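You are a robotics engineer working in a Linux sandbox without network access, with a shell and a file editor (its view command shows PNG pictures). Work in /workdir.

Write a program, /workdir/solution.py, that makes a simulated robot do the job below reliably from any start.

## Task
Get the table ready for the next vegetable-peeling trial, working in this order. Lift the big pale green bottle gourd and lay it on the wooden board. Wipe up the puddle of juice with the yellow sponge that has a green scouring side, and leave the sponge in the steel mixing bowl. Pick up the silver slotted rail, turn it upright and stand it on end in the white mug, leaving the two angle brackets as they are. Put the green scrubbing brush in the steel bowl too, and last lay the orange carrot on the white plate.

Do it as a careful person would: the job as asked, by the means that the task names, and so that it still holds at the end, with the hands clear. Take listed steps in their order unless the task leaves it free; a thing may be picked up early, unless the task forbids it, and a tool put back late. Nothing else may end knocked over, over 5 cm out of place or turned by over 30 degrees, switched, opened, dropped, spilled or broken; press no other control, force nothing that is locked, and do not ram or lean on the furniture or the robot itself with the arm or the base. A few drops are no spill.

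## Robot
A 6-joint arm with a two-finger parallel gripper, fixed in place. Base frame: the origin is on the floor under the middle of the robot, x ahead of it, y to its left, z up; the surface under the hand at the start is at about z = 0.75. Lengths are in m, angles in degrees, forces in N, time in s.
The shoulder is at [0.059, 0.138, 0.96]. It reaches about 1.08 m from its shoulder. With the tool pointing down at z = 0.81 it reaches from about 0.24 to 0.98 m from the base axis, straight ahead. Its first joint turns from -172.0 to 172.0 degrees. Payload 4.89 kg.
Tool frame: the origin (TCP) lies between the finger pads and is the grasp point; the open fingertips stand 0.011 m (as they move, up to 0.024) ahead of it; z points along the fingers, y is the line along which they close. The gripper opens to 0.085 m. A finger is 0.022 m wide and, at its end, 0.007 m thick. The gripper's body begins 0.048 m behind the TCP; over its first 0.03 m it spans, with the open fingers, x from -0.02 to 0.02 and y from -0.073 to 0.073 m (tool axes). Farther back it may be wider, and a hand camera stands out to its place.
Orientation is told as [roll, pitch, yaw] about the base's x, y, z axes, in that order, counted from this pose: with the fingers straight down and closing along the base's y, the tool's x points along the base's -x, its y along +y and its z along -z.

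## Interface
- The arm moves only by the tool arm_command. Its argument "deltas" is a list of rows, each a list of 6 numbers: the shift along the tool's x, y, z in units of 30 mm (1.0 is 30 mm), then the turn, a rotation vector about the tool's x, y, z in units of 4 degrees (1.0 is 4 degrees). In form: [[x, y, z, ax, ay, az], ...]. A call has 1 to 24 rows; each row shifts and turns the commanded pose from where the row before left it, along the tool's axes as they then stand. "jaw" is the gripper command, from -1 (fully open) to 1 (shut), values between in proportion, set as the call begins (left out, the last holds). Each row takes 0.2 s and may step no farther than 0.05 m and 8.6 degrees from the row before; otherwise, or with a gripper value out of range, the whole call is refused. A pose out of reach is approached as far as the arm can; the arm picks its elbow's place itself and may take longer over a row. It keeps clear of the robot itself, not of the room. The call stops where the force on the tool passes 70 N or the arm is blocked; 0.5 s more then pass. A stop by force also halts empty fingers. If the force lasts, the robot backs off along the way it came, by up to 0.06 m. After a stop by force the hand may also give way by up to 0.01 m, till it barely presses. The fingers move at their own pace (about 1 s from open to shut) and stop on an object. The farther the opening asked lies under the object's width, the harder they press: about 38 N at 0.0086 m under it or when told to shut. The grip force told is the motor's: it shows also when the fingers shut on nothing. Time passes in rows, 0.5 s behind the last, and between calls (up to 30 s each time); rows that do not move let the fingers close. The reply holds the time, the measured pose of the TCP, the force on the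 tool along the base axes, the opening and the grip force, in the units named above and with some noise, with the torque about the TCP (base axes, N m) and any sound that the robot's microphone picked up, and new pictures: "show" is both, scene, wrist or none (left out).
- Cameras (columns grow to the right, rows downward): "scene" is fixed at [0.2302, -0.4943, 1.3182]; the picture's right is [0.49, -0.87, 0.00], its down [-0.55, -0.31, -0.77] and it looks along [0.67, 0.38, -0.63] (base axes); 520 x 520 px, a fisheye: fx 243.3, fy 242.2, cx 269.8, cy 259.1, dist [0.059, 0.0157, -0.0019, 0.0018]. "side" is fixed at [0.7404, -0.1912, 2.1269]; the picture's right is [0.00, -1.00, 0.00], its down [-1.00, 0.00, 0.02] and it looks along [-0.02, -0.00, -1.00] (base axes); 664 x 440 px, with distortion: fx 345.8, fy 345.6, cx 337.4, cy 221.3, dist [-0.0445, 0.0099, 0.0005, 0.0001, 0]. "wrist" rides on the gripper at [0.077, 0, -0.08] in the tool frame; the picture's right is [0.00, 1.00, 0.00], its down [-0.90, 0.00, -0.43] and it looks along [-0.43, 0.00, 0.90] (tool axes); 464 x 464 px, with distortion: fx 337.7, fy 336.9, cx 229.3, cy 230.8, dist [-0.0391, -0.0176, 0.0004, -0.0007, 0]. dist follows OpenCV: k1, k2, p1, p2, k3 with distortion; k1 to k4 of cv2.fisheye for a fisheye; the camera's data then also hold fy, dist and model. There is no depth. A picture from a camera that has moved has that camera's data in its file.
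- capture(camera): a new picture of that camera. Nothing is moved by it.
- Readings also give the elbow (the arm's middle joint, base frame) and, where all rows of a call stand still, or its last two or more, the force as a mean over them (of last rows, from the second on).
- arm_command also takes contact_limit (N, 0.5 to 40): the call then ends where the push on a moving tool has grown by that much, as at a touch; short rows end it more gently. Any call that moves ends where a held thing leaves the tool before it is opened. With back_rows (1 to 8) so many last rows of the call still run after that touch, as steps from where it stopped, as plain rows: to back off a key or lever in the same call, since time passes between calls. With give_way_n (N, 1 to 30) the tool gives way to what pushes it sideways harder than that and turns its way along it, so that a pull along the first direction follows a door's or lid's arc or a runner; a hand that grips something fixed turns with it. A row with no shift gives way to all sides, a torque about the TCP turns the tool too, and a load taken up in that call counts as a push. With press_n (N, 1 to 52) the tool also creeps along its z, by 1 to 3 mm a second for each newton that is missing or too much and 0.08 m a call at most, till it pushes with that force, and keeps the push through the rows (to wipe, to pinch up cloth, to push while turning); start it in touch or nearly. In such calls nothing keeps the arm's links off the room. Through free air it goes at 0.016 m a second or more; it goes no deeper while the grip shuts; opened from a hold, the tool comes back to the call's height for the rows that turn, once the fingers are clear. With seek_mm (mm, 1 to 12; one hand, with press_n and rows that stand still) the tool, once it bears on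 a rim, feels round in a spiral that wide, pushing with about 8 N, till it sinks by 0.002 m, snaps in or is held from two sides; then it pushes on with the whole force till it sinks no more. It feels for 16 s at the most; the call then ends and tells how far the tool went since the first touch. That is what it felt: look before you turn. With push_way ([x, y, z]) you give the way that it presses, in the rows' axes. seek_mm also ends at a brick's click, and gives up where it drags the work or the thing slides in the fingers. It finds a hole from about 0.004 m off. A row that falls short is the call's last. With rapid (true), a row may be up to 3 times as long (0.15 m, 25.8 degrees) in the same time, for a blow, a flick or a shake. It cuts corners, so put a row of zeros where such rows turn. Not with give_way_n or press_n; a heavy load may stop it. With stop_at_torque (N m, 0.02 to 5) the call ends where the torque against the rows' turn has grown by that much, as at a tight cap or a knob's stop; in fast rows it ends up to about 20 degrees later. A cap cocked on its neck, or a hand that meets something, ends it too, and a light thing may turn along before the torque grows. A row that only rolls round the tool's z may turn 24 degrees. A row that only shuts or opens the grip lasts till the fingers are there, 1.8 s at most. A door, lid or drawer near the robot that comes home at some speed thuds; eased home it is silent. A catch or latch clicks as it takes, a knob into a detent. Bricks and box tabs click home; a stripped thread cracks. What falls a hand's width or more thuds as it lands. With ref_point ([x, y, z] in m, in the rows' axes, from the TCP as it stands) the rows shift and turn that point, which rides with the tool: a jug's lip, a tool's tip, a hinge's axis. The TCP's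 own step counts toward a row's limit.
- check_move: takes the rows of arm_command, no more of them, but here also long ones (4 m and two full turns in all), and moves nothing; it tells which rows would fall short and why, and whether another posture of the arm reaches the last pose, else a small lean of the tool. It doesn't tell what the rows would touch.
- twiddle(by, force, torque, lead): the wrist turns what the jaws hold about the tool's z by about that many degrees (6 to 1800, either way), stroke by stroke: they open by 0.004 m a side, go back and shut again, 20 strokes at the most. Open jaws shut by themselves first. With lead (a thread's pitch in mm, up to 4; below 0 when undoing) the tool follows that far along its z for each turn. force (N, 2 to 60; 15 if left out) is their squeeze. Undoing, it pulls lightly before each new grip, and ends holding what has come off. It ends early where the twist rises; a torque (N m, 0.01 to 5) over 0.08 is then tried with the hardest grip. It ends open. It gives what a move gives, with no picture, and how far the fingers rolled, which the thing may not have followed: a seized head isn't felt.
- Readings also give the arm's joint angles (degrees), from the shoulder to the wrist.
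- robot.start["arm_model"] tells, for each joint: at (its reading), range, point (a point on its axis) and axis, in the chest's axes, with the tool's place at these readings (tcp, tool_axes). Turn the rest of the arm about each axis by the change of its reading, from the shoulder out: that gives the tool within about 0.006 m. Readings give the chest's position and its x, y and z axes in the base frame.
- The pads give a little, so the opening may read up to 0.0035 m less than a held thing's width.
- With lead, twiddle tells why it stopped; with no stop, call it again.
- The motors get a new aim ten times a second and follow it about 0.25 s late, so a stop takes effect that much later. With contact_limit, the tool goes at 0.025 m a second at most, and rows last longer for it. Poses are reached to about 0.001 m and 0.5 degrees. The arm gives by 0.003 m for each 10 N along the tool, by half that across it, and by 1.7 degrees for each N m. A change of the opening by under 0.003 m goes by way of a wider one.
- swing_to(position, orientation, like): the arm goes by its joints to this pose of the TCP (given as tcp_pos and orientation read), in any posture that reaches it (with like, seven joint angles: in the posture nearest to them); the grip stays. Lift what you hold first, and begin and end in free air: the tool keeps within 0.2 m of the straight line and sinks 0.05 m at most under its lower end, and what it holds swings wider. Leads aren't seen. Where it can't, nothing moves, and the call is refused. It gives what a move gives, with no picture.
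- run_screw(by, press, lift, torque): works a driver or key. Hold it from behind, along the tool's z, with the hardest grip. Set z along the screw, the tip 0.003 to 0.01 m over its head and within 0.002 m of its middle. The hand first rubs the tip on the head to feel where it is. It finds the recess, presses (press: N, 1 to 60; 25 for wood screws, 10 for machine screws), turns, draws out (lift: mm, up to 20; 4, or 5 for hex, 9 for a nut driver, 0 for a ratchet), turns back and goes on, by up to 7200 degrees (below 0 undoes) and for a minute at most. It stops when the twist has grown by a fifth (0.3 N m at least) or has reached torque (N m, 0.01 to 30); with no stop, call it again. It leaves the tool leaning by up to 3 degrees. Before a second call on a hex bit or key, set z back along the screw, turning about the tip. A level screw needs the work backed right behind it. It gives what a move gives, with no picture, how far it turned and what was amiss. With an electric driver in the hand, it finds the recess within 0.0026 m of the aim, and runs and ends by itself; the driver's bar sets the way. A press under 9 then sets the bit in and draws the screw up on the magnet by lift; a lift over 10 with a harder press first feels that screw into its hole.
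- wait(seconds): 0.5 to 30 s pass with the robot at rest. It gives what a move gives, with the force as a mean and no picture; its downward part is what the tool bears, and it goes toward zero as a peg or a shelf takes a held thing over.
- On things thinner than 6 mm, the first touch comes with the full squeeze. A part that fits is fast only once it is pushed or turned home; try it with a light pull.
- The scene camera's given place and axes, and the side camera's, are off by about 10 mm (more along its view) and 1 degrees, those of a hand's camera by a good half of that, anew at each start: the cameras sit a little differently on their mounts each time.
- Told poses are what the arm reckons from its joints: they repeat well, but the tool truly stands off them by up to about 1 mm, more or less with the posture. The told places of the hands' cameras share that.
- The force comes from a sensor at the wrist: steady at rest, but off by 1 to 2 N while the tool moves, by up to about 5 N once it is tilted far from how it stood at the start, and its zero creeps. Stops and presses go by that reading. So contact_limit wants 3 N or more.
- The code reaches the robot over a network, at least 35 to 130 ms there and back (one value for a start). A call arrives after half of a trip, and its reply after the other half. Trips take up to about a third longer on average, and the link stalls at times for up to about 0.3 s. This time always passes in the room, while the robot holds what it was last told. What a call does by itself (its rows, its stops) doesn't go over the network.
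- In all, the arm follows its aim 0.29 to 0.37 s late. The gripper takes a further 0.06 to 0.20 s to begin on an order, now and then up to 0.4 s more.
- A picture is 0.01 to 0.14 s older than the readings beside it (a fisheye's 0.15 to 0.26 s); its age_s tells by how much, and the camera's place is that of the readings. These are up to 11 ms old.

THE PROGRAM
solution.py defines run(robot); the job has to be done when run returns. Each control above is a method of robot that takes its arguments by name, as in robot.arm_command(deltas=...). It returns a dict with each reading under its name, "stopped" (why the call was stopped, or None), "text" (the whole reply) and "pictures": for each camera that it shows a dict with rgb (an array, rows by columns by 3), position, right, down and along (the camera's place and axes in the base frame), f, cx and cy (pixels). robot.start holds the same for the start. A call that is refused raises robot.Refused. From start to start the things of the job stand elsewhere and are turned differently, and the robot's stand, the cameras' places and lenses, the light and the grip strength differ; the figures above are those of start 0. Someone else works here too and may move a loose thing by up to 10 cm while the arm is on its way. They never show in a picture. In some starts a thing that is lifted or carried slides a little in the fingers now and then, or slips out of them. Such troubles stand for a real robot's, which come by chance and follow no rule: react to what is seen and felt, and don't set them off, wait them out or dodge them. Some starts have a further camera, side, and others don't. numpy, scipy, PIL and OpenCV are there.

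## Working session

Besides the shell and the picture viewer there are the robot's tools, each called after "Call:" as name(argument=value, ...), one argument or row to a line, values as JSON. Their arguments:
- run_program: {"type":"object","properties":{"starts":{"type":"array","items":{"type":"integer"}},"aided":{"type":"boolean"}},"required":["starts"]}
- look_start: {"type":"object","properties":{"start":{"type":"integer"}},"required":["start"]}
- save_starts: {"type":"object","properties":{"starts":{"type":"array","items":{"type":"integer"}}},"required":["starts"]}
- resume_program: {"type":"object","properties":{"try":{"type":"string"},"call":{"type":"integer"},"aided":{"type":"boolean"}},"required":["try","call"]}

Start 0 reads:
time_s: 0.0
tcp_pos: [0.4425, 0.1368, 1.1608]
orientation: [-0.1, 0.1, 0.0]
contact_force: [0.0, 0.0, 0.0]
moment: [0.0, 0.0, 0.0]
width: 0.0851
grasp_force: 0.0
joint angles: [0.5, -14.6, 0.0, 100.0, 85.3, 90.1, 0.5]
elbow: [-0.0469, 0.0059, 1.371]
chest position: [0.0, -0.0001, 0.96]
chest axes: [[1.0, 0.0, 0.0], [0.0, 1.0, 0.0], [0.0, 0.0, 1.0]]
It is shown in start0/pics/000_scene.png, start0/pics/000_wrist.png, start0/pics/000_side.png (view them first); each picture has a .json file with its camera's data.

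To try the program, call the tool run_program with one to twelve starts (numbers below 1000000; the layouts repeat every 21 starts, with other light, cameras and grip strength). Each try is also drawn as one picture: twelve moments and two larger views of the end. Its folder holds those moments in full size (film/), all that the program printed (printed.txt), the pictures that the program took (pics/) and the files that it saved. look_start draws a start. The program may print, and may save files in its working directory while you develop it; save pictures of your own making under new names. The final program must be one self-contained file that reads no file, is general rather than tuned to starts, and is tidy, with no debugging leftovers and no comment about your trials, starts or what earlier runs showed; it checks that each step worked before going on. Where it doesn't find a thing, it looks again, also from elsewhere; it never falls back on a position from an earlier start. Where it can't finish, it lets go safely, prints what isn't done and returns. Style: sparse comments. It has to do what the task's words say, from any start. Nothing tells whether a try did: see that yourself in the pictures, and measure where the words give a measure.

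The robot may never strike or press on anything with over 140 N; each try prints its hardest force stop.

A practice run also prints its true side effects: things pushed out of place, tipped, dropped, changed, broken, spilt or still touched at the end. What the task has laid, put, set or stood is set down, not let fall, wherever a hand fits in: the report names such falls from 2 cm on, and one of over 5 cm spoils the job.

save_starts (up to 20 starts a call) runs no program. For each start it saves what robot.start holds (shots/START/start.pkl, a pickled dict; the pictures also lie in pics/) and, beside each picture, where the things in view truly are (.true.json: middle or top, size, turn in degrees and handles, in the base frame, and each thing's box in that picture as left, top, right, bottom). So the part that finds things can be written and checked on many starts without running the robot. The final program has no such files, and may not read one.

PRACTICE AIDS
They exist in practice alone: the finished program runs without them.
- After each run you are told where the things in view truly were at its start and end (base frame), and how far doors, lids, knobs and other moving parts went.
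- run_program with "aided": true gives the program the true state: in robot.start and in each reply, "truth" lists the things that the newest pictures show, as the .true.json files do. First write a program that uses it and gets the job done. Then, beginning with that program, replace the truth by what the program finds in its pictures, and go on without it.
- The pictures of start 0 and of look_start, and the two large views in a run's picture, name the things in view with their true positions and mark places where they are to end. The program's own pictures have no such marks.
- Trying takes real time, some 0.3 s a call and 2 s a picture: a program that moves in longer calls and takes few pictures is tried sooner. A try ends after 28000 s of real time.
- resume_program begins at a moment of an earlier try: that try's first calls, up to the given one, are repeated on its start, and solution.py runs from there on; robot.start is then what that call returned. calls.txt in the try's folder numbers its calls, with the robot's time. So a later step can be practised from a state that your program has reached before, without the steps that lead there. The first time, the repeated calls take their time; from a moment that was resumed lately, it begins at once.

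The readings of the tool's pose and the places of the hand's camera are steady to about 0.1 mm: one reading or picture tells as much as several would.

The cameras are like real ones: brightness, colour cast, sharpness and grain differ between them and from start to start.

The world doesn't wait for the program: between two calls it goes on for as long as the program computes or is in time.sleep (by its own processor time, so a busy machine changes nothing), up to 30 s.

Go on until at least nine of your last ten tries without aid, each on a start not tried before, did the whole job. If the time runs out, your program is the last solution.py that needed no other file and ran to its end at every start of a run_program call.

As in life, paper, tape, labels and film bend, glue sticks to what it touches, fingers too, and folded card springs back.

```bash
cd /workdir; ls -laR . | head -50; cat start0/pics/*.json; nproc; free -g; python3 -c "import sys, numpy, scipy, cv2, PIL; print(sys.version, numpy.__version__, scipy.__version__, cv2.__version__, PIL.__version__)"; pip list 2>/dev/null
```

```text
.:
total 16
drwxr-xr-x  4 agent agent 4096 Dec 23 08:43 .
drwxr-xr-x 22 root  root  4096 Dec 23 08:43 ..
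drwxr-xr-x  2 agent agent 4096 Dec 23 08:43 pics
drwxr-xr-x  3 agent agent 4096 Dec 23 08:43 start0

./pics:
total 8
drwxr-xr-x 2 agent agent 4096 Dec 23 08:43 .
drwxr-xr-x 4 agent agent 4096 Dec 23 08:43 ..

./start0:
total 12
drwxr-xr-x 3 agent agent 4096 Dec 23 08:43 .
drwxr-xr-x 4 agent agent 4096 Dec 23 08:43 ..
drwxr-xr-x 2 agent agent 4096 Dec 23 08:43 pics

./start0/pics:
total 1056
drwxr-xr-x 2 agent agent   4096 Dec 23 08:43 .
drwxr-xr-x 3 agent agent   4096 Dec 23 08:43 ..
-rw-r--r-- 1 agent agent    273 Jan  1  1970 000_scene.json
-rw-r--r-- 1 agent agent 371799 Jan  1  1970 000_scene.png
-rw-r--r-- 1 agent agent    267 Jan  1  1970 000_side.json
-rw-r--r-- 1 agent agent 367218 Jan  1  1970 000_side.png
-rw-r--r-- 1 agent agent    274 Jan  1  1970 000_wrist.json
-rw-r--r-- 1 agent agent 317443 Jan  1  1970 000_wrist.png
{"position": [0.2302, -0.4943, 1.3182], "right": [0.4918, -0.8707, 0.0], "down": [-0.5513, -0.3114, -0.774], "along": [0.6739, 0.3806, -0.6332], "f": 243.3, "cx": 269.8, "cy": 259.1, "fy": 242.2, "dist": [0.059, 0.0157, -0.0019, 0.0018], "model": "fisheye", "age_s": 0.201}{"position": [0.7404, -0.1912, 2.1269], "right": [0.0, -1.0, 0.002], "down": [-0.9997, 0.0, 0.023], "along": [-0.023, -0.002, -0.9997], "f": 345.8, "cx": 337.4, "cy": 221.3, "fy": 345.6, "dist": [-0.0445, 0.0099, 0.0005, 0.0001, 0], "model": "radial", "age_s": 0.034}{"position": [0.365, 0.1364, 1.2413], "right": [0.0002, 1.0, -0.001], "down": [0.9035, 0.0003, 0.4286], "along": [0.4286, -0.0009, -0.9035], "f": 337.7, "cx": 229.3, "cy": 230.8, "fy": 336.9, "dist": [-0.0391, -0.0176, 0.0004, -0.0007, 0], "model": "radial", "age_s": 0.035}2
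               total        used        free      shared  buff/cache   available
Mem:               3           0           3           0           0           3
Swap:              0           0           0
3.13.15 (main, Aug  5 2026, 12:25:43) [GCC 15.3.0] 2.3.5 1.16.1 4.12.0 12.3.0
```

View /workdir/start0/pics/000_scene.png

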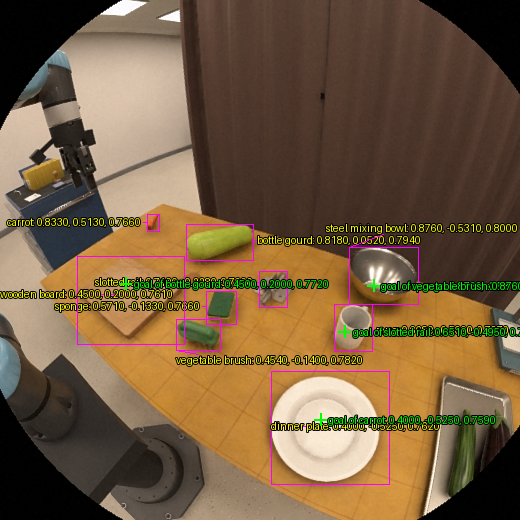

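View /workdir/start0/pics/000_wrist.png

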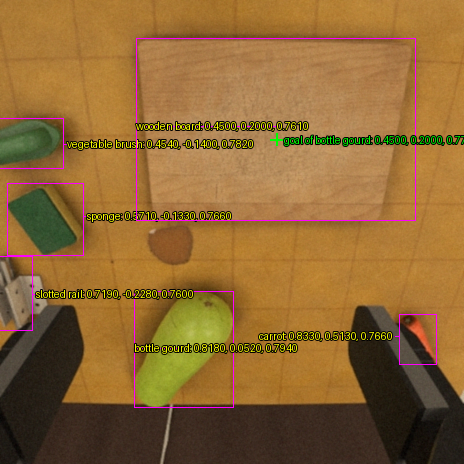

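View /workdir/start0/pics/000_side.png

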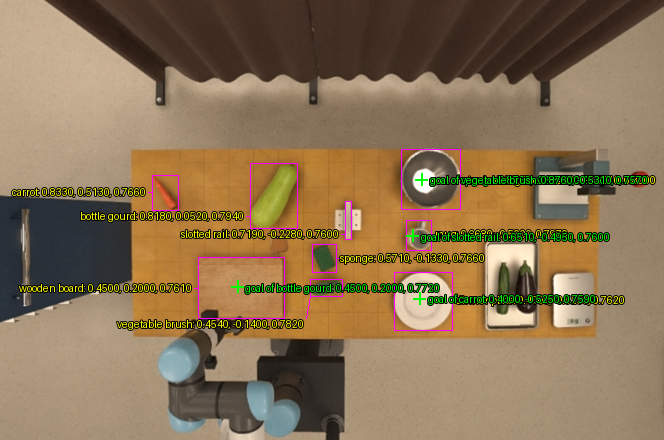

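Call:
save_starts(
  starts=[0,1,2,3,4,5,6,7,8,9,10,11,12,13,14,15,16,17,18,19],
)

```text
shots/0: start.pkl, pics/000_scene.true.json, pics/000_wrist.true.json, pics/000_side.true.json
shots/1: start.pkl, pics/000_scene.true.json, pics/000_wrist.true.json, pics/000_side.true.json
shots/2: start.pkl, pics/000_scene.true.json, pics/000_wrist.true.json, pics/000_side.true.json
shots/3: start.pkl, pics/000_scene.true.json, pics/000_wrist.true.json, pics/000_side.true.json
shots/4: start.pkl, pics/000_scene.true.json, pics/000_wrist.true.json, pics/000_side.true.json
shots/5: start.pkl, pics/000_scene.true.json, pics/000_wrist.true.json, pics/000_side.true.json
shots/6: start.pkl, pics/000_scene.true.json, pics/000_wrist.true.json, pics/000_side.true.json
shots/7: start.pkl, pics/000_scene.true.json, pics/000_wrist.true.json, pics/000_side.true.json
shots/8: start.pkl, pics/000_scene.true.json, pics/000_wrist.true.json, pics/000_side.true.json
shots/9: start.pkl, pics/000_scene.true.json, pics/000_wrist.true.json, pics/000_side.true.json
shots/10: start.pkl, pics/000_scene.true.json, pics/000_wrist.true.json, pics/000_side.true.json
shots/11: start.pkl, pics/000_scene.true.json, pics/000_wrist.true.json, pics/000_side.true.json
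shots/12: start.pkl, pics/000_scene.true.json, pics/000_wrist.true.json, pics/000_side.true.json
shots/13: start.pkl, pics/000_scene.true.json, pics/000_wrist.true.json, pics/000_side.true.json
shots/14: start.pkl, pics/000_scene.true.json, pics/000_wrist.true.json, pics/000_side.true.json
shots/15: start.pkl, pics/000_scene.true.json, pics/000_wrist.true.json, pics/000_side.true.json
shots/16: start.pkl, pics/000_scene.true.json, pics/000_wrist.true.json, pics/000_side.true.json
shots/17: start.pkl, pics/000_scene.true.json, pics/000_wrist.true.json, pics/000_side.true.json
shots/18: start.pkl, pics/000_scene.true.json, pics/000_wrist.true.json, pics/000_side.true.json
shots/19: start.pkl, pics/000_scene.true.json, pics/000_wrist.true.json, pics/000_side.true.json
```

```bash
cd /workdir; ls shots/0 shots/0/pics shots/1/pics; cat shots/0/pics/000_side.true.json; echo; python3 -c "
import pickle
d=pickle.load(open('shots/0/start.pkl','rb'))
for k,v in d.items():
    if k=='pictures':
        for c,p in v.items():
            print(c,{kk:(vv if kk!='rgb' else vv.shape) for kk,vv in p.items()})
    else: print(k,v)
"
```

```text
shots/0:
pics
start.pkl

shots/0/pics:
000_scene.json
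000_scene.png
000_scene.true.json
000_side.json
000_side.png
000_side.true.json
000_wrist.json
000_wrist.png
000_wrist.true.json

shots/1/pics:
000_scene.json
000_scene.png
000_scene.true.json
000_side.json
000_side.png
000_side.true.json
000_wrist.json
000_wrist.png
000_wrist.true.json
{"time_s": 0.0, "things": [{"name": "bottle gourd", "centre": [0.818, 0.052, 0.794], "size": [0.28, 0.104, 0.098], "yaw": -29.0, "tilt": 4, "foot_top_z": [0.735, 0.853], "box": [250, 163, 297, 228]}, {"name": "board", "top": [0.45, 0.2, 0.772], "size": [0.313, 0.216], "yaw": -90.0}, {"name": "sponge", "centre": [0.571, -0.133, 0.766], "corners": [[0.624, -0.142, 0.753], [0.6, -0.088, 0.753], [0.518, -0.124, 0.779], [0.542, -0.178, 0.753]], "top_z": 0.782, "box": [312, 244, 336, 272]}, {"name": "steel mixing bowl", "centre": [0.876, -0.531, 0.8], "size": [0.22, 0.217, 0.1], "yaw": -97.0, "tilt": 0, "foot_top_z": [0.75, 0.85], "box": [401, 149, 460, 209]}, {"name": "slotted rail", "centre": [0.719, -0.228, 0.76], "size": [0.02, 0.15, 0.02], "yaw": -90.0, "tilt": 0, "foot_top_z": [0.75, 0.77], "box": [345, 201, 351, 239]}, {"name": "mug", "centre": [0.668, -0.5, 0.797], "size": [0.116, 0.078, 0.095], "yaw": -16.0, "tilt": 0, "foot_top_z": [0.75, 0.845], "handles": [[0.72, -0.514, 0.805]], "box": [406, 220, 431, 250]}, {"name": "vegetable brush", "centre": [0.454, -0.14, 0.782], "size": [0.124, 0.052, 0.064], "yaw": 102.0, "tilt": 0, "foot_top_z": [0.75, 0.814], "handles": [[0.455, -0.147, 0.805]], "box": [310, 279, 342, 296]}, {"name": "carrot", "centre": [0.833, 0.513, 0.766], "size": [0.167, 0.033, 0.032], "yaw": -143.0, "tilt": 0, "foot_top_z": [0.75, 0.782], "box": [152, 175, 178, 210]}, {"name": "dinner plate", "centre": [0.4, -0.525, 0.762], "size": [0.23, 0.226, 0.025], "yaw": 136.0,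 "tilt": 0, "foot_top_z": [0.75, 0.775], "box": [394, 272, 452, 330]}, {"name": "wooden board", "centre": [0.45, 0.2, 0.761], "size": [0.34, 0.24, 0.022], "yaw": -90.0, "tilt": 0, "foot_top_z": [0.75, 0.772], "box": [198, 257, 284, 318]}]}
stopped None
text time_s: 0.0
tcp_pos: [0.4425, 0.1368, 1.1608]
orientation: [-0.1, 0.1, 0.0]
contact_force: [0.0, 0.0, 0.0]
moment: [0.0, 0.0, 0.0]
width: 0.0851
grasp_force: 0.0
joint angles: [0.5, -14.6, 0.0, 100.0, 85.3, 90.1, 0.5]
elbow: [-0.0469, 0.0059, 1.371]
chest position: [0.0, -0.0001, 0.96]
chest axes: [[1.0, 0.0, 0.0], [0.0, 1.0, 0.0], [0.0, 0.0, 1.0]]
time_s 0.0
tcp_pos [0.4425, 0.1368, 1.1608]
orientation [-0.1, 0.1, 0.0]
contact_force [0.0, 0.0, 0.0]
moment [0.0, 0.0, 0.0]
width 0.0851
grasp_force 0.0
joint angles [0.5, -14.6, 0.0, 100.0, 85.3, 90.1, 0.5]
elbow [-0.0469, 0.0059, 1.371]
chest position [0.0, -0.0001, 0.96]
chest axes [[1.0, 0.0, 0.0], [0.0, 1.0, 0.0], [0.0, 0.0, 1.0]]
scene {'position': array([ 0.2302, -0.4943,  1.3182]), 'right': array([ 0.4918, -0.8707,  0.    ]), 'down': array([-0.5513, -0.3114, -0.774 ]), 'along': array([ 0.6739,  0.3806, -0.6332]), 'f': 243.3, 'cx': 269.8, 'cy': 259.1, 'fy': 242.2, 'dist': array([ 0.059 ,  0.0157, -0.0019,  0.0018]), 'model': 'fisheye', 'age_s': 0.201, 'rgb': (520, 520, 3)}
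wrist {'position': array([0.365 , 0.1364, 1.2413]), 'right': array([ 2.e-04,  1.e+00, -1.e-03]), 'down': array([9.035e-01, 3.000e-04, 4.286e-01]), 'along': array([ 4.286e-01, -9.000e-04, -9.035e-01]), 'f': 337.7, 'cx': 229.3, 'cy': 230.8, 'fy': 336.9, 'dist': array([-0.0391, -0.0176,  0.0004, -0.0007,  0.    ]), 'model': 'radial', 'age_s': 0.035, 'rgb': (464, 464, 3)}
side {'position': array([ 0.7404, -0.1912,  2.1269]), 'right': array([ 0.   , -1.   ,  0.002]), 'down': array([-0.9997,  0.    ,  0.023 ]), 'along': array([-0.023 , -0.002 , -0.9997]), 'f': 345.8, 'cx': 337.4, 'cy': 221.3, 'fy': 345.6, 'dist': array([-0.0445,  0.0099,  0.0005,  0.0001,  0.    ]), 'model': 'radial', 'age_s': 0.034, 'rgb': (440, 664, 3)}
arm_model {'at': [0.48, -14.58, 0.0, 99.96, 85.33, 90.12, 0.5], 'range': [[-170.0, 170.0], [-95.0, 112.0], [0.0, 0.0], [2.0, 164.0], [-66.0, 273.0], [-170.0, 170.0], [-175.0, 175.0]], 'point': [[0.06, 0.0, 0.0], [0.0588, 0.138, 0.0], [0.0588, 0.138, 0.0], [-0.047, 0.0061, 0.4113], [0.3437, 0.0094, 0.4429], [0.3426, 0.1364, 0.4429], [0.4425, 0.137, 0.3428]], 'axis': [[0.0, 0.0, 1.0], [-0.0084, 1.0, 0.0], [0.0, 0.0, 0.0], [-0.0084, 1.0, 0.0], [0.0084, -1.0, 0.0], [-1.0, -0.0084, 0.0009], [-0.0009, -0.0021, -1.0]], 'slides': [False, False, False, False, False, False, False], 'tcp': [0.4424, 0.1367, 0.2007], 'tool_axes': [[-1.0, 0.0004, 0.0009], [0.0004, 1.0, -0.0021], [-0.0009, -0.0021, -1.0]]}
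```

Call:
save_starts(
  starts=[20,21,22,23,24,25,26,27,28,29,30,31,32,33,34,35,36,37,38,39],
)

```text
shots/20: start.pkl, pics/000_scene.true.json, pics/000_wrist.true.json, pics/000_side.true.json
shots/21: start.pkl, pics/000_scene.true.json, pics/000_wrist.true.json, pics/000_side.true.json
shots/22: start.pkl, pics/000_scene.true.json, pics/000_wrist.true.json, pics/000_side.true.json
shots/23: start.pkl, pics/000_scene.true.json, pics/000_wrist.true.json, pics/000_side.true.json
shots/24: start.pkl, pics/000_scene.true.json, pics/000_wrist.true.json, pics/000_side.true.json
shots/25: start.pkl, pics/000_scene.true.json, pics/000_wrist.true.json, pics/000_side.true.json
shots/26: start.pkl, pics/000_scene.true.json, pics/000_wrist.true.json, pics/000_side.true.json
shots/27: start.pkl, pics/000_scene.true.json, pics/000_wrist.true.json, pics/000_side.true.json
shots/28: start.pkl, pics/000_scene.true.json, pics/000_wrist.true.json, pics/000_side.true.json
shots/29: start.pkl, pics/000_scene.true.json, pics/000_wrist.true.json, pics/000_side.true.json
shots/30: start.pkl, pics/000_scene.true.json, pics/000_wrist.true.json, pics/000_side.true.json
shots/31: start.pkl, pics/000_scene.true.json, pics/000_wrist.true.json, pics/000_side.true.json
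shots/32: start.pkl, pics/000_scene.true.json, pics/000_wrist.true.json, pics/000_side.true.json
shots/33: start.pkl, pics/000_scene.true.json, pics/000_wrist.true.json, pics/000_side.true.json
shots/34: start.pkl, pics/000_scene.true.json, pics/000_wrist.true.json, pics/000_side.true.json
shots/35: start.pkl, pics/000_scene.true.json, pics/000_wrist.true.json, pics/000_side.true.json
shots/36: start.pkl, pics/000_scene.true.json, pics/000_wrist.true.json, pics/000_side.true.json
shots/37: start.pkl, pics/000_scene.true.json, pics/000_wrist.true.json, pics/000_side.true.json
shots/38: start.pkl, pics/000_scene.true.json, pics/000_wrist.true.json, pics/000_side.true.json
shots/39: start.pkl, pics/000_scene.true.json, pics/000_wrist.true.json, pics/000_side.true.json
```

```bash
cd /workdir; mkdir -p dev; cat > dev/mont.py <<'EOF'
import pickle, numpy as np, cv2, sys
from PIL import Image
def load(s): return pickle.load(open(f'/workdir/shots/{s}/start.pkl','rb'))
def mont(ims, cols, labels=None):
    h=max(i.shape[0] for i in ims); w=max(i.shape[1] for i in ims)
    rows=(len(ims)+cols-1)//cols
    M=np.zeros((rows*h,cols*w,3),np.uint8)
    for k,i in enumerate(ims):
        i=np.ascontiguousarray(i).copy()
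        if i.ndim==2: i=np.dstack([i]*3)
        if labels: cv2.putText(i,str(labels[k]),(4,18),cv2.FONT_HERSHEY_SIMPLEX,0.6,(255,255,0),2)
        M[(k//cols)*h:(k//cols)*h+i.shape[0],(k%cols)*w:(k%cols)*w+i.shape[1]]=i
    return M
if __name__=='__main__':
    for s in range(40):
        d=load(s)
        print(s, list(d['pictures']), d['tcp_pos'], d['orientation'], d['chest position'], d['pictures']['scene']['position'], d['pictures']['scene']['along'], d['pictures']['scene']['f'], d['pictures']['wrist']['f'], d['pictures']['wrist']['rgb'].shape)
    for a,rg in enumerate([range(0,9),range(9,18),range(18,27)]):
        Image.fromarray(mont([load(s)['pictures']['scene']['rgb'] for s in rg],3,list(rg))).save(f'/workdir/dev/scene{a}.png')
        Image.fromarray(mont([load(s)['pictures']['wrist']['rgb'] for s in rg],3,list(rg))).save(f'/workdir/dev/wrist{a}.png')
EOF
python3 dev/mont.py
```

```text
0 ['scene', 'wrist', 'side'] [0.4425, 0.1368, 1.1608] [-0.1, 0.1, 0.0] [0.0, -0.0001, 0.96] [ 0.2302 -0.4943  1.3182] [ 0.6739  0.3806 -0.6332] 243.3 337.7 (464, 464, 3)
1 ['scene', 'wrist', 'side'] [0.431, -0.2964, 1.1316] [0.1, 0.1, 0.0] [-0.0001, -0.0, 0.9601] [ 0.4098 -0.6475  1.3165] [ 0.6497  0.1639 -0.7423] 243.3 337.7 (464, 464, 3)
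2 ['scene', 'wrist', 'side'] [0.5518, -0.0168, 1.0665] [-0.1, 0.0, 0.0] [0.0001, 0.0001, 0.9601] [ 0.2322 -0.494   1.3211] [ 0.8043  0.4004 -0.4391] 243.3 337.7 (464, 464, 3)
3 ['scene', 'wrist', 'side'] [0.2711, -0.3585, 1.1444] [0.0, 0.0, 0.0] [-0.0, 0.0001, 0.96] [ 0.4092 -0.6471  1.4762] [ 0.6113  0.1956 -0.7668] 243.3 337.7 (464, 464, 3)
4 ['scene', 'wrist', 'side'] [0.4438, -0.1276, 1.0784] [-0.2, 0.1, 0.1] [0.0001, -0.0001, 0.96] [0.2154 0.6392 1.4783] [-0.3045 -0.7204 -0.6231] 243.3 337.7 (464, 464, 3)
5 ['scene', 'wrist', 'side'] [0.3617, 0.3091, 1.1529] [0.1, 0.0, 0.0] [-0.0001, 0.0, 0.9599] [ 0.2234 -0.4957  1.3137] [ 0.2265  0.2868 -0.9308] 243.3 337.7 (464, 464, 3)
6 ['scene', 'wrist', 'side'] [0.5181, 0.2968, 1.078] [0.0, -0.1, 0.1] [-0.0001, -0.0, 0.9601] [ 0.4064 -0.6371  1.4833] [ 0.4268  0.8561 -0.2914] 243.3 337.7 (464, 464, 3)
7 ['scene', 'wrist', 'side'] [0.5649, -0.2537, 1.1133] [0.0, 0.1, 0.0] [-0.0001, 0.0, 0.9599] [0.4103 0.6404 1.3223] [ 0.6874 -0.6311 -0.3594] 243.3 337.7 (464, 464, 3)
8 ['scene', 'wrist', 'side'] [0.474, -0.2986, 1.169] [0.0, 0.0, 0.0] [0.0001, -0.0001, 0.96] [ 0.2258 -0.4907  1.4773] [ 0.386   0.6138 -0.6887] 243.3 337.7 (464, 464, 3)
9 ['scene', 'wrist', 'side'] [0.5556, 0.0707, 1.0837] [-0.1, 0.0, 0.0] [0.0, -0.0, 0.9599] [0.2175 0.4907 1.3161] [-0.1647 -0.6175 -0.7691] 243.3 337.7 (464, 464, 3)
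10 ['scene', 'wrist', 'side'] [0.5353, -0.1674, 1.1237] [0.0, -0.1, -0.1] [-0.0, -0.0, 0.9599] [0.407  0.6457 1.4751] [ 0.4655 -0.2866 -0.8373] 243.3 337.7 (464, 464, 3)
11 ['scene', 'wrist', 'side'] [0.5373, 0.2102, 1.1487] [0.0, 0.0, 0.0] [0.0, -0.0, 0.96] [ 0.0581 -0.4977  1.4752] [ 0.5387  0.1499 -0.829 ] 243.3 337.7 (464, 464, 3)
12 ['scene', 'wrist', 'side'] [0.5264, 0.1808, 1.087] [0.0, 0.0, 0.0] [-0.0, 0.0, 0.96] [ 0.4089 -0.6469  1.316 ] [ 0.5956  0.2046 -0.7768] 243.3 337.7 (464, 464, 3)
13 ['scene', 'wrist', 'side'] [0.5408, 0.0913, 1.1706] [0.0, 0.0, 0.0] [0.0002, 0.0, 0.9601] [0.2279 0.6484 1.475 ] [ 0.5218 -0.1092 -0.846 ] 243.3 337.7 (464, 464, 3)
14 ['scene', 'wrist', 'side'] [0.5236, 0.2021, 1.0857] [-0.1, 0.0, 0.0] [0.0001, -0.0001, 0.96] [0.2293 0.4886 1.3244] [ 0.6214 -0.7514 -0.2219] 243.3 337.7 (464, 464, 3)
15 ['scene', 'wrist', 'side'] [0.3783, -0.338, 1.1675] [0.0, 0.0, 0.0] [-0.0001, -0.0, 0.9597] [ 0.0619 -0.503   1.3164] [ 0.7099 -0.1831 -0.6801] 243.3 337.7 (464, 464, 3)
16 ['scene', 'wrist', 'side'] [0.556, -0.0707, 1.1352] [-0.1, 0.0, 0.0] [0.0002, -0.0, 0.9599] [0.4062 0.4871 1.323 ] [ 0.4149 -0.8552 -0.3107] 243.3 337.7 (464, 464, 3)
17 ['scene', 'wrist', 'side'] [0.4959, 0.1539, 1.1097] [0.0, 0.0, 0.0] [0.0001, -0.0001, 0.9601] [ 0.3952 -0.6407  1.3168] [-0.3166  0.6137 -0.7233] 243.3 337.7 (464, 464, 3)
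18 ['scene', 'wrist', 'side'] [0.47, 0.2253, 1.0728] [0.0, 0.0, 0.0] [0.0001, 0.0001, 0.9601] [ 0.404  -0.6364  1.3225] [ 0.2655  0.8985 -0.3497] 243.3 337.7 (464, 464, 3)
19 ['scene', 'wrist', 'side'] [0.5674, 0.1384, 1.1319] [0.0, -0.1, 0.0] [0.0001, -0.0001, 0.96] [0.2269 0.6443 1.3156] [ 0.459  -0.3793 -0.8034] 243.3 337.7 (464, 464, 3)
20 ['scene', 'wrist', 'side'] [0.6168, -0.0625, 1.1326] [0.0, 0.0, 0.0] [-0.0001, 0.0001, 0.9601] [ 0.4005 -0.6413  1.3154] [ 0.0307  0.5776 -0.8157] 243.3 337.7 (464, 464, 3)
21 ['scene', 'wrist', 'side'] [0.5244, 0.2265, 1.1092] [0.0, 0.0, 0.0] [-0.0, -0.0001, 0.9599] [ 0.0552 -0.5027  1.3138] [ 0.3411 -0.182  -0.9222] 243.3 337.7 (464, 464, 3)
22 ['scene', 'wrist', 'side'] [0.4492, -0.2228, 1.0988] [-0.1, 0.1, 0.1] [-0.0002, -0.0, 0.9601] [ 0.0576 -0.5     1.3147] [ 5.004e-01  2.000e-04 -8.658e-01] 243.3 337.7 (464, 464, 3)
23 ['scene', 'wrist', 'side'] [0.5604, -0.0058, 1.142] [0.0, 0.0, 0.0] [0.0001, -0.0, 0.96] [ 0.4057 -0.4972  1.314 ] [ 0.3779  0.1886 -0.9065] 243.3 337.7 (464, 464, 3)
24 ['scene', 'wrist', 'side'] [0.518, 0.1852, 1.1342] [0.1, 0.0, 0.0] [0.0002, -0.0001, 0.96] [ 0.2253 -0.4986  1.3137] [ 0.3517  0.0919 -0.9316] 243.3 337.7 (464, 464, 3)
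25 ['scene', 'wrist', 'side'] [0.4573, -0.2807, 1.0638] [0.0, 0.0, 0.0] [0.0, 0.0001, 0.9601] [0.4115 0.644  1.3199] [ 0.7565 -0.3981 -0.5189] 243.3 337.7 (464, 464, 3)
26 ['scene', 'wrist', 'side'] [0.5636, -0.1368, 1.1672] [0.0, 0.0, 0.0] [-0.0001, 0.0, 0.96] [0.2283 0.4931 1.3171] [ 0.5477 -0.455  -0.7022] 243.3 337.7 (464, 464, 3)
27 ['scene', 'wrist', 'side'] [0.5757, 0.1097, 1.07] [0.0, 0.1, -0.1] [0.0001, 0.0, 0.9598] [0.4041 0.644  1.3145] [ 0.274  -0.4005 -0.8744] 243.3 337.7 (464, 464, 3)
28 ['scene', 'wrist', 'side'] [0.4636, -0.1137, 1.0936] [0.0, 0.0, 0.0] [-0.0001, 0.0001, 0.96] [0.2291 0.4998 1.4757] [ 0.6021 -0.015  -0.7983] 243.3 337.7 (464, 464, 3)
29 ['scene', 'wrist', 'side'] [0.3923, -0.4725, 1.0637] [0.0, 0.0, 0.0] [0.0001, 0.0, 0.9601] [0.4086 0.6463 1.4759] [ 0.5692 -0.245  -0.7849] 243.3 337.7 (464, 464, 3)
30 ['scene', 'wrist', 'side'] [0.5436, -0.1575, 1.1438] [0.1, -0.1, -0.1] [-0.0, 0.0001, 0.96] [0.4011 0.6399 1.3165] [ 0.0689 -0.6684 -0.7406] 243.3 337.7 (464, 464, 3)
31 ['scene', 'wrist', 'side'] [0.4871, 0.1463, 1.1183] [0.0, 0.0, 0.1] [0.0003, 0.0002, 0.96] [ 0.2269 -0.6414  1.3174] [ 0.456   0.5665 -0.6864] 243.3 337.7 (464, 464, 3)
32 ['scene', 'wrist', 'side'] [0.4439, -0.2704, 1.0815] [0.0, 0.0, -0.1] [-0.0001, 0.0001, 0.9601] [0.2211 0.6359 1.3226] [ 0.0763 -0.9381 -0.3378] 243.3 337.7 (464, 464, 3)
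33 ['scene', 'wrist', 'side'] [0.4822, 0.0295, 1.1591] [0.0, 0.1, 0.0] [0.0001, -0.0, 0.9599] [0.4118 0.6418 1.4833] [ 0.7847 -0.5474 -0.2909] 243.3 337.7 (464, 464, 3)
34 ['scene', 'wrist', 'side'] [0.5567, -0.1766, 1.0871] [0.0, 0.0, 0.0] [0.0, -0.0001, 0.96] [ 0.233  -0.4928  1.3253] [ 0.8626  0.4803 -0.1591] 243.3 337.7 (464, 464, 3)
35 ['scene', 'wrist', 'side'] [0.4146, 0.3123, 1.0751] [0.0, 0.1, 0.0] [0.0, -0.0002, 0.9599] [ 0.4038 -0.6408  1.4764] [ 0.2517  0.6091 -0.7521] 243.3 337.7 (464, 464, 3)
36 ['scene', 'wrist', 'side'] [0.467, 0.2821, 1.1225] [0.1, -0.1, 0.0] [0.0002, -0.0002, 0.96] [ 0.4038 -0.6487  1.3132] [ 0.2525  0.0848 -0.9639] 243.3 337.7 (464, 464, 3)
37 ['scene', 'wrist', 'side'] [0.4542, 0.2341, 1.1016] [0.0, -0.1, 0.0] [-0.0001, 0.0, 0.9598] [ 0.3953 -0.6376  1.3206] [-0.3109  0.8231 -0.4752] 243.3 337.7 (464, 464, 3)
38 ['scene', 'wrist', 'side'] [0.3901, -0.3972, 1.0946] [0.0, 0.0, 0.0] [-0.0001, 0.0001, 0.9599] [0.2259 0.6428 1.3159] [ 0.3954 -0.48   -0.7831] 243.3 337.7 (464, 464, 3)
39 ['scene', 'wrist', 'side'] [0.5178, -0.2145, 1.1675] [-0.1, 0.0, 0.0] [-0.0, -0.0, 0.9599] [0.0647 0.4992 1.3245] [ 0.9749 -0.0542 -0.216 ] 243.3 337.7 (464, 464, 3)
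```

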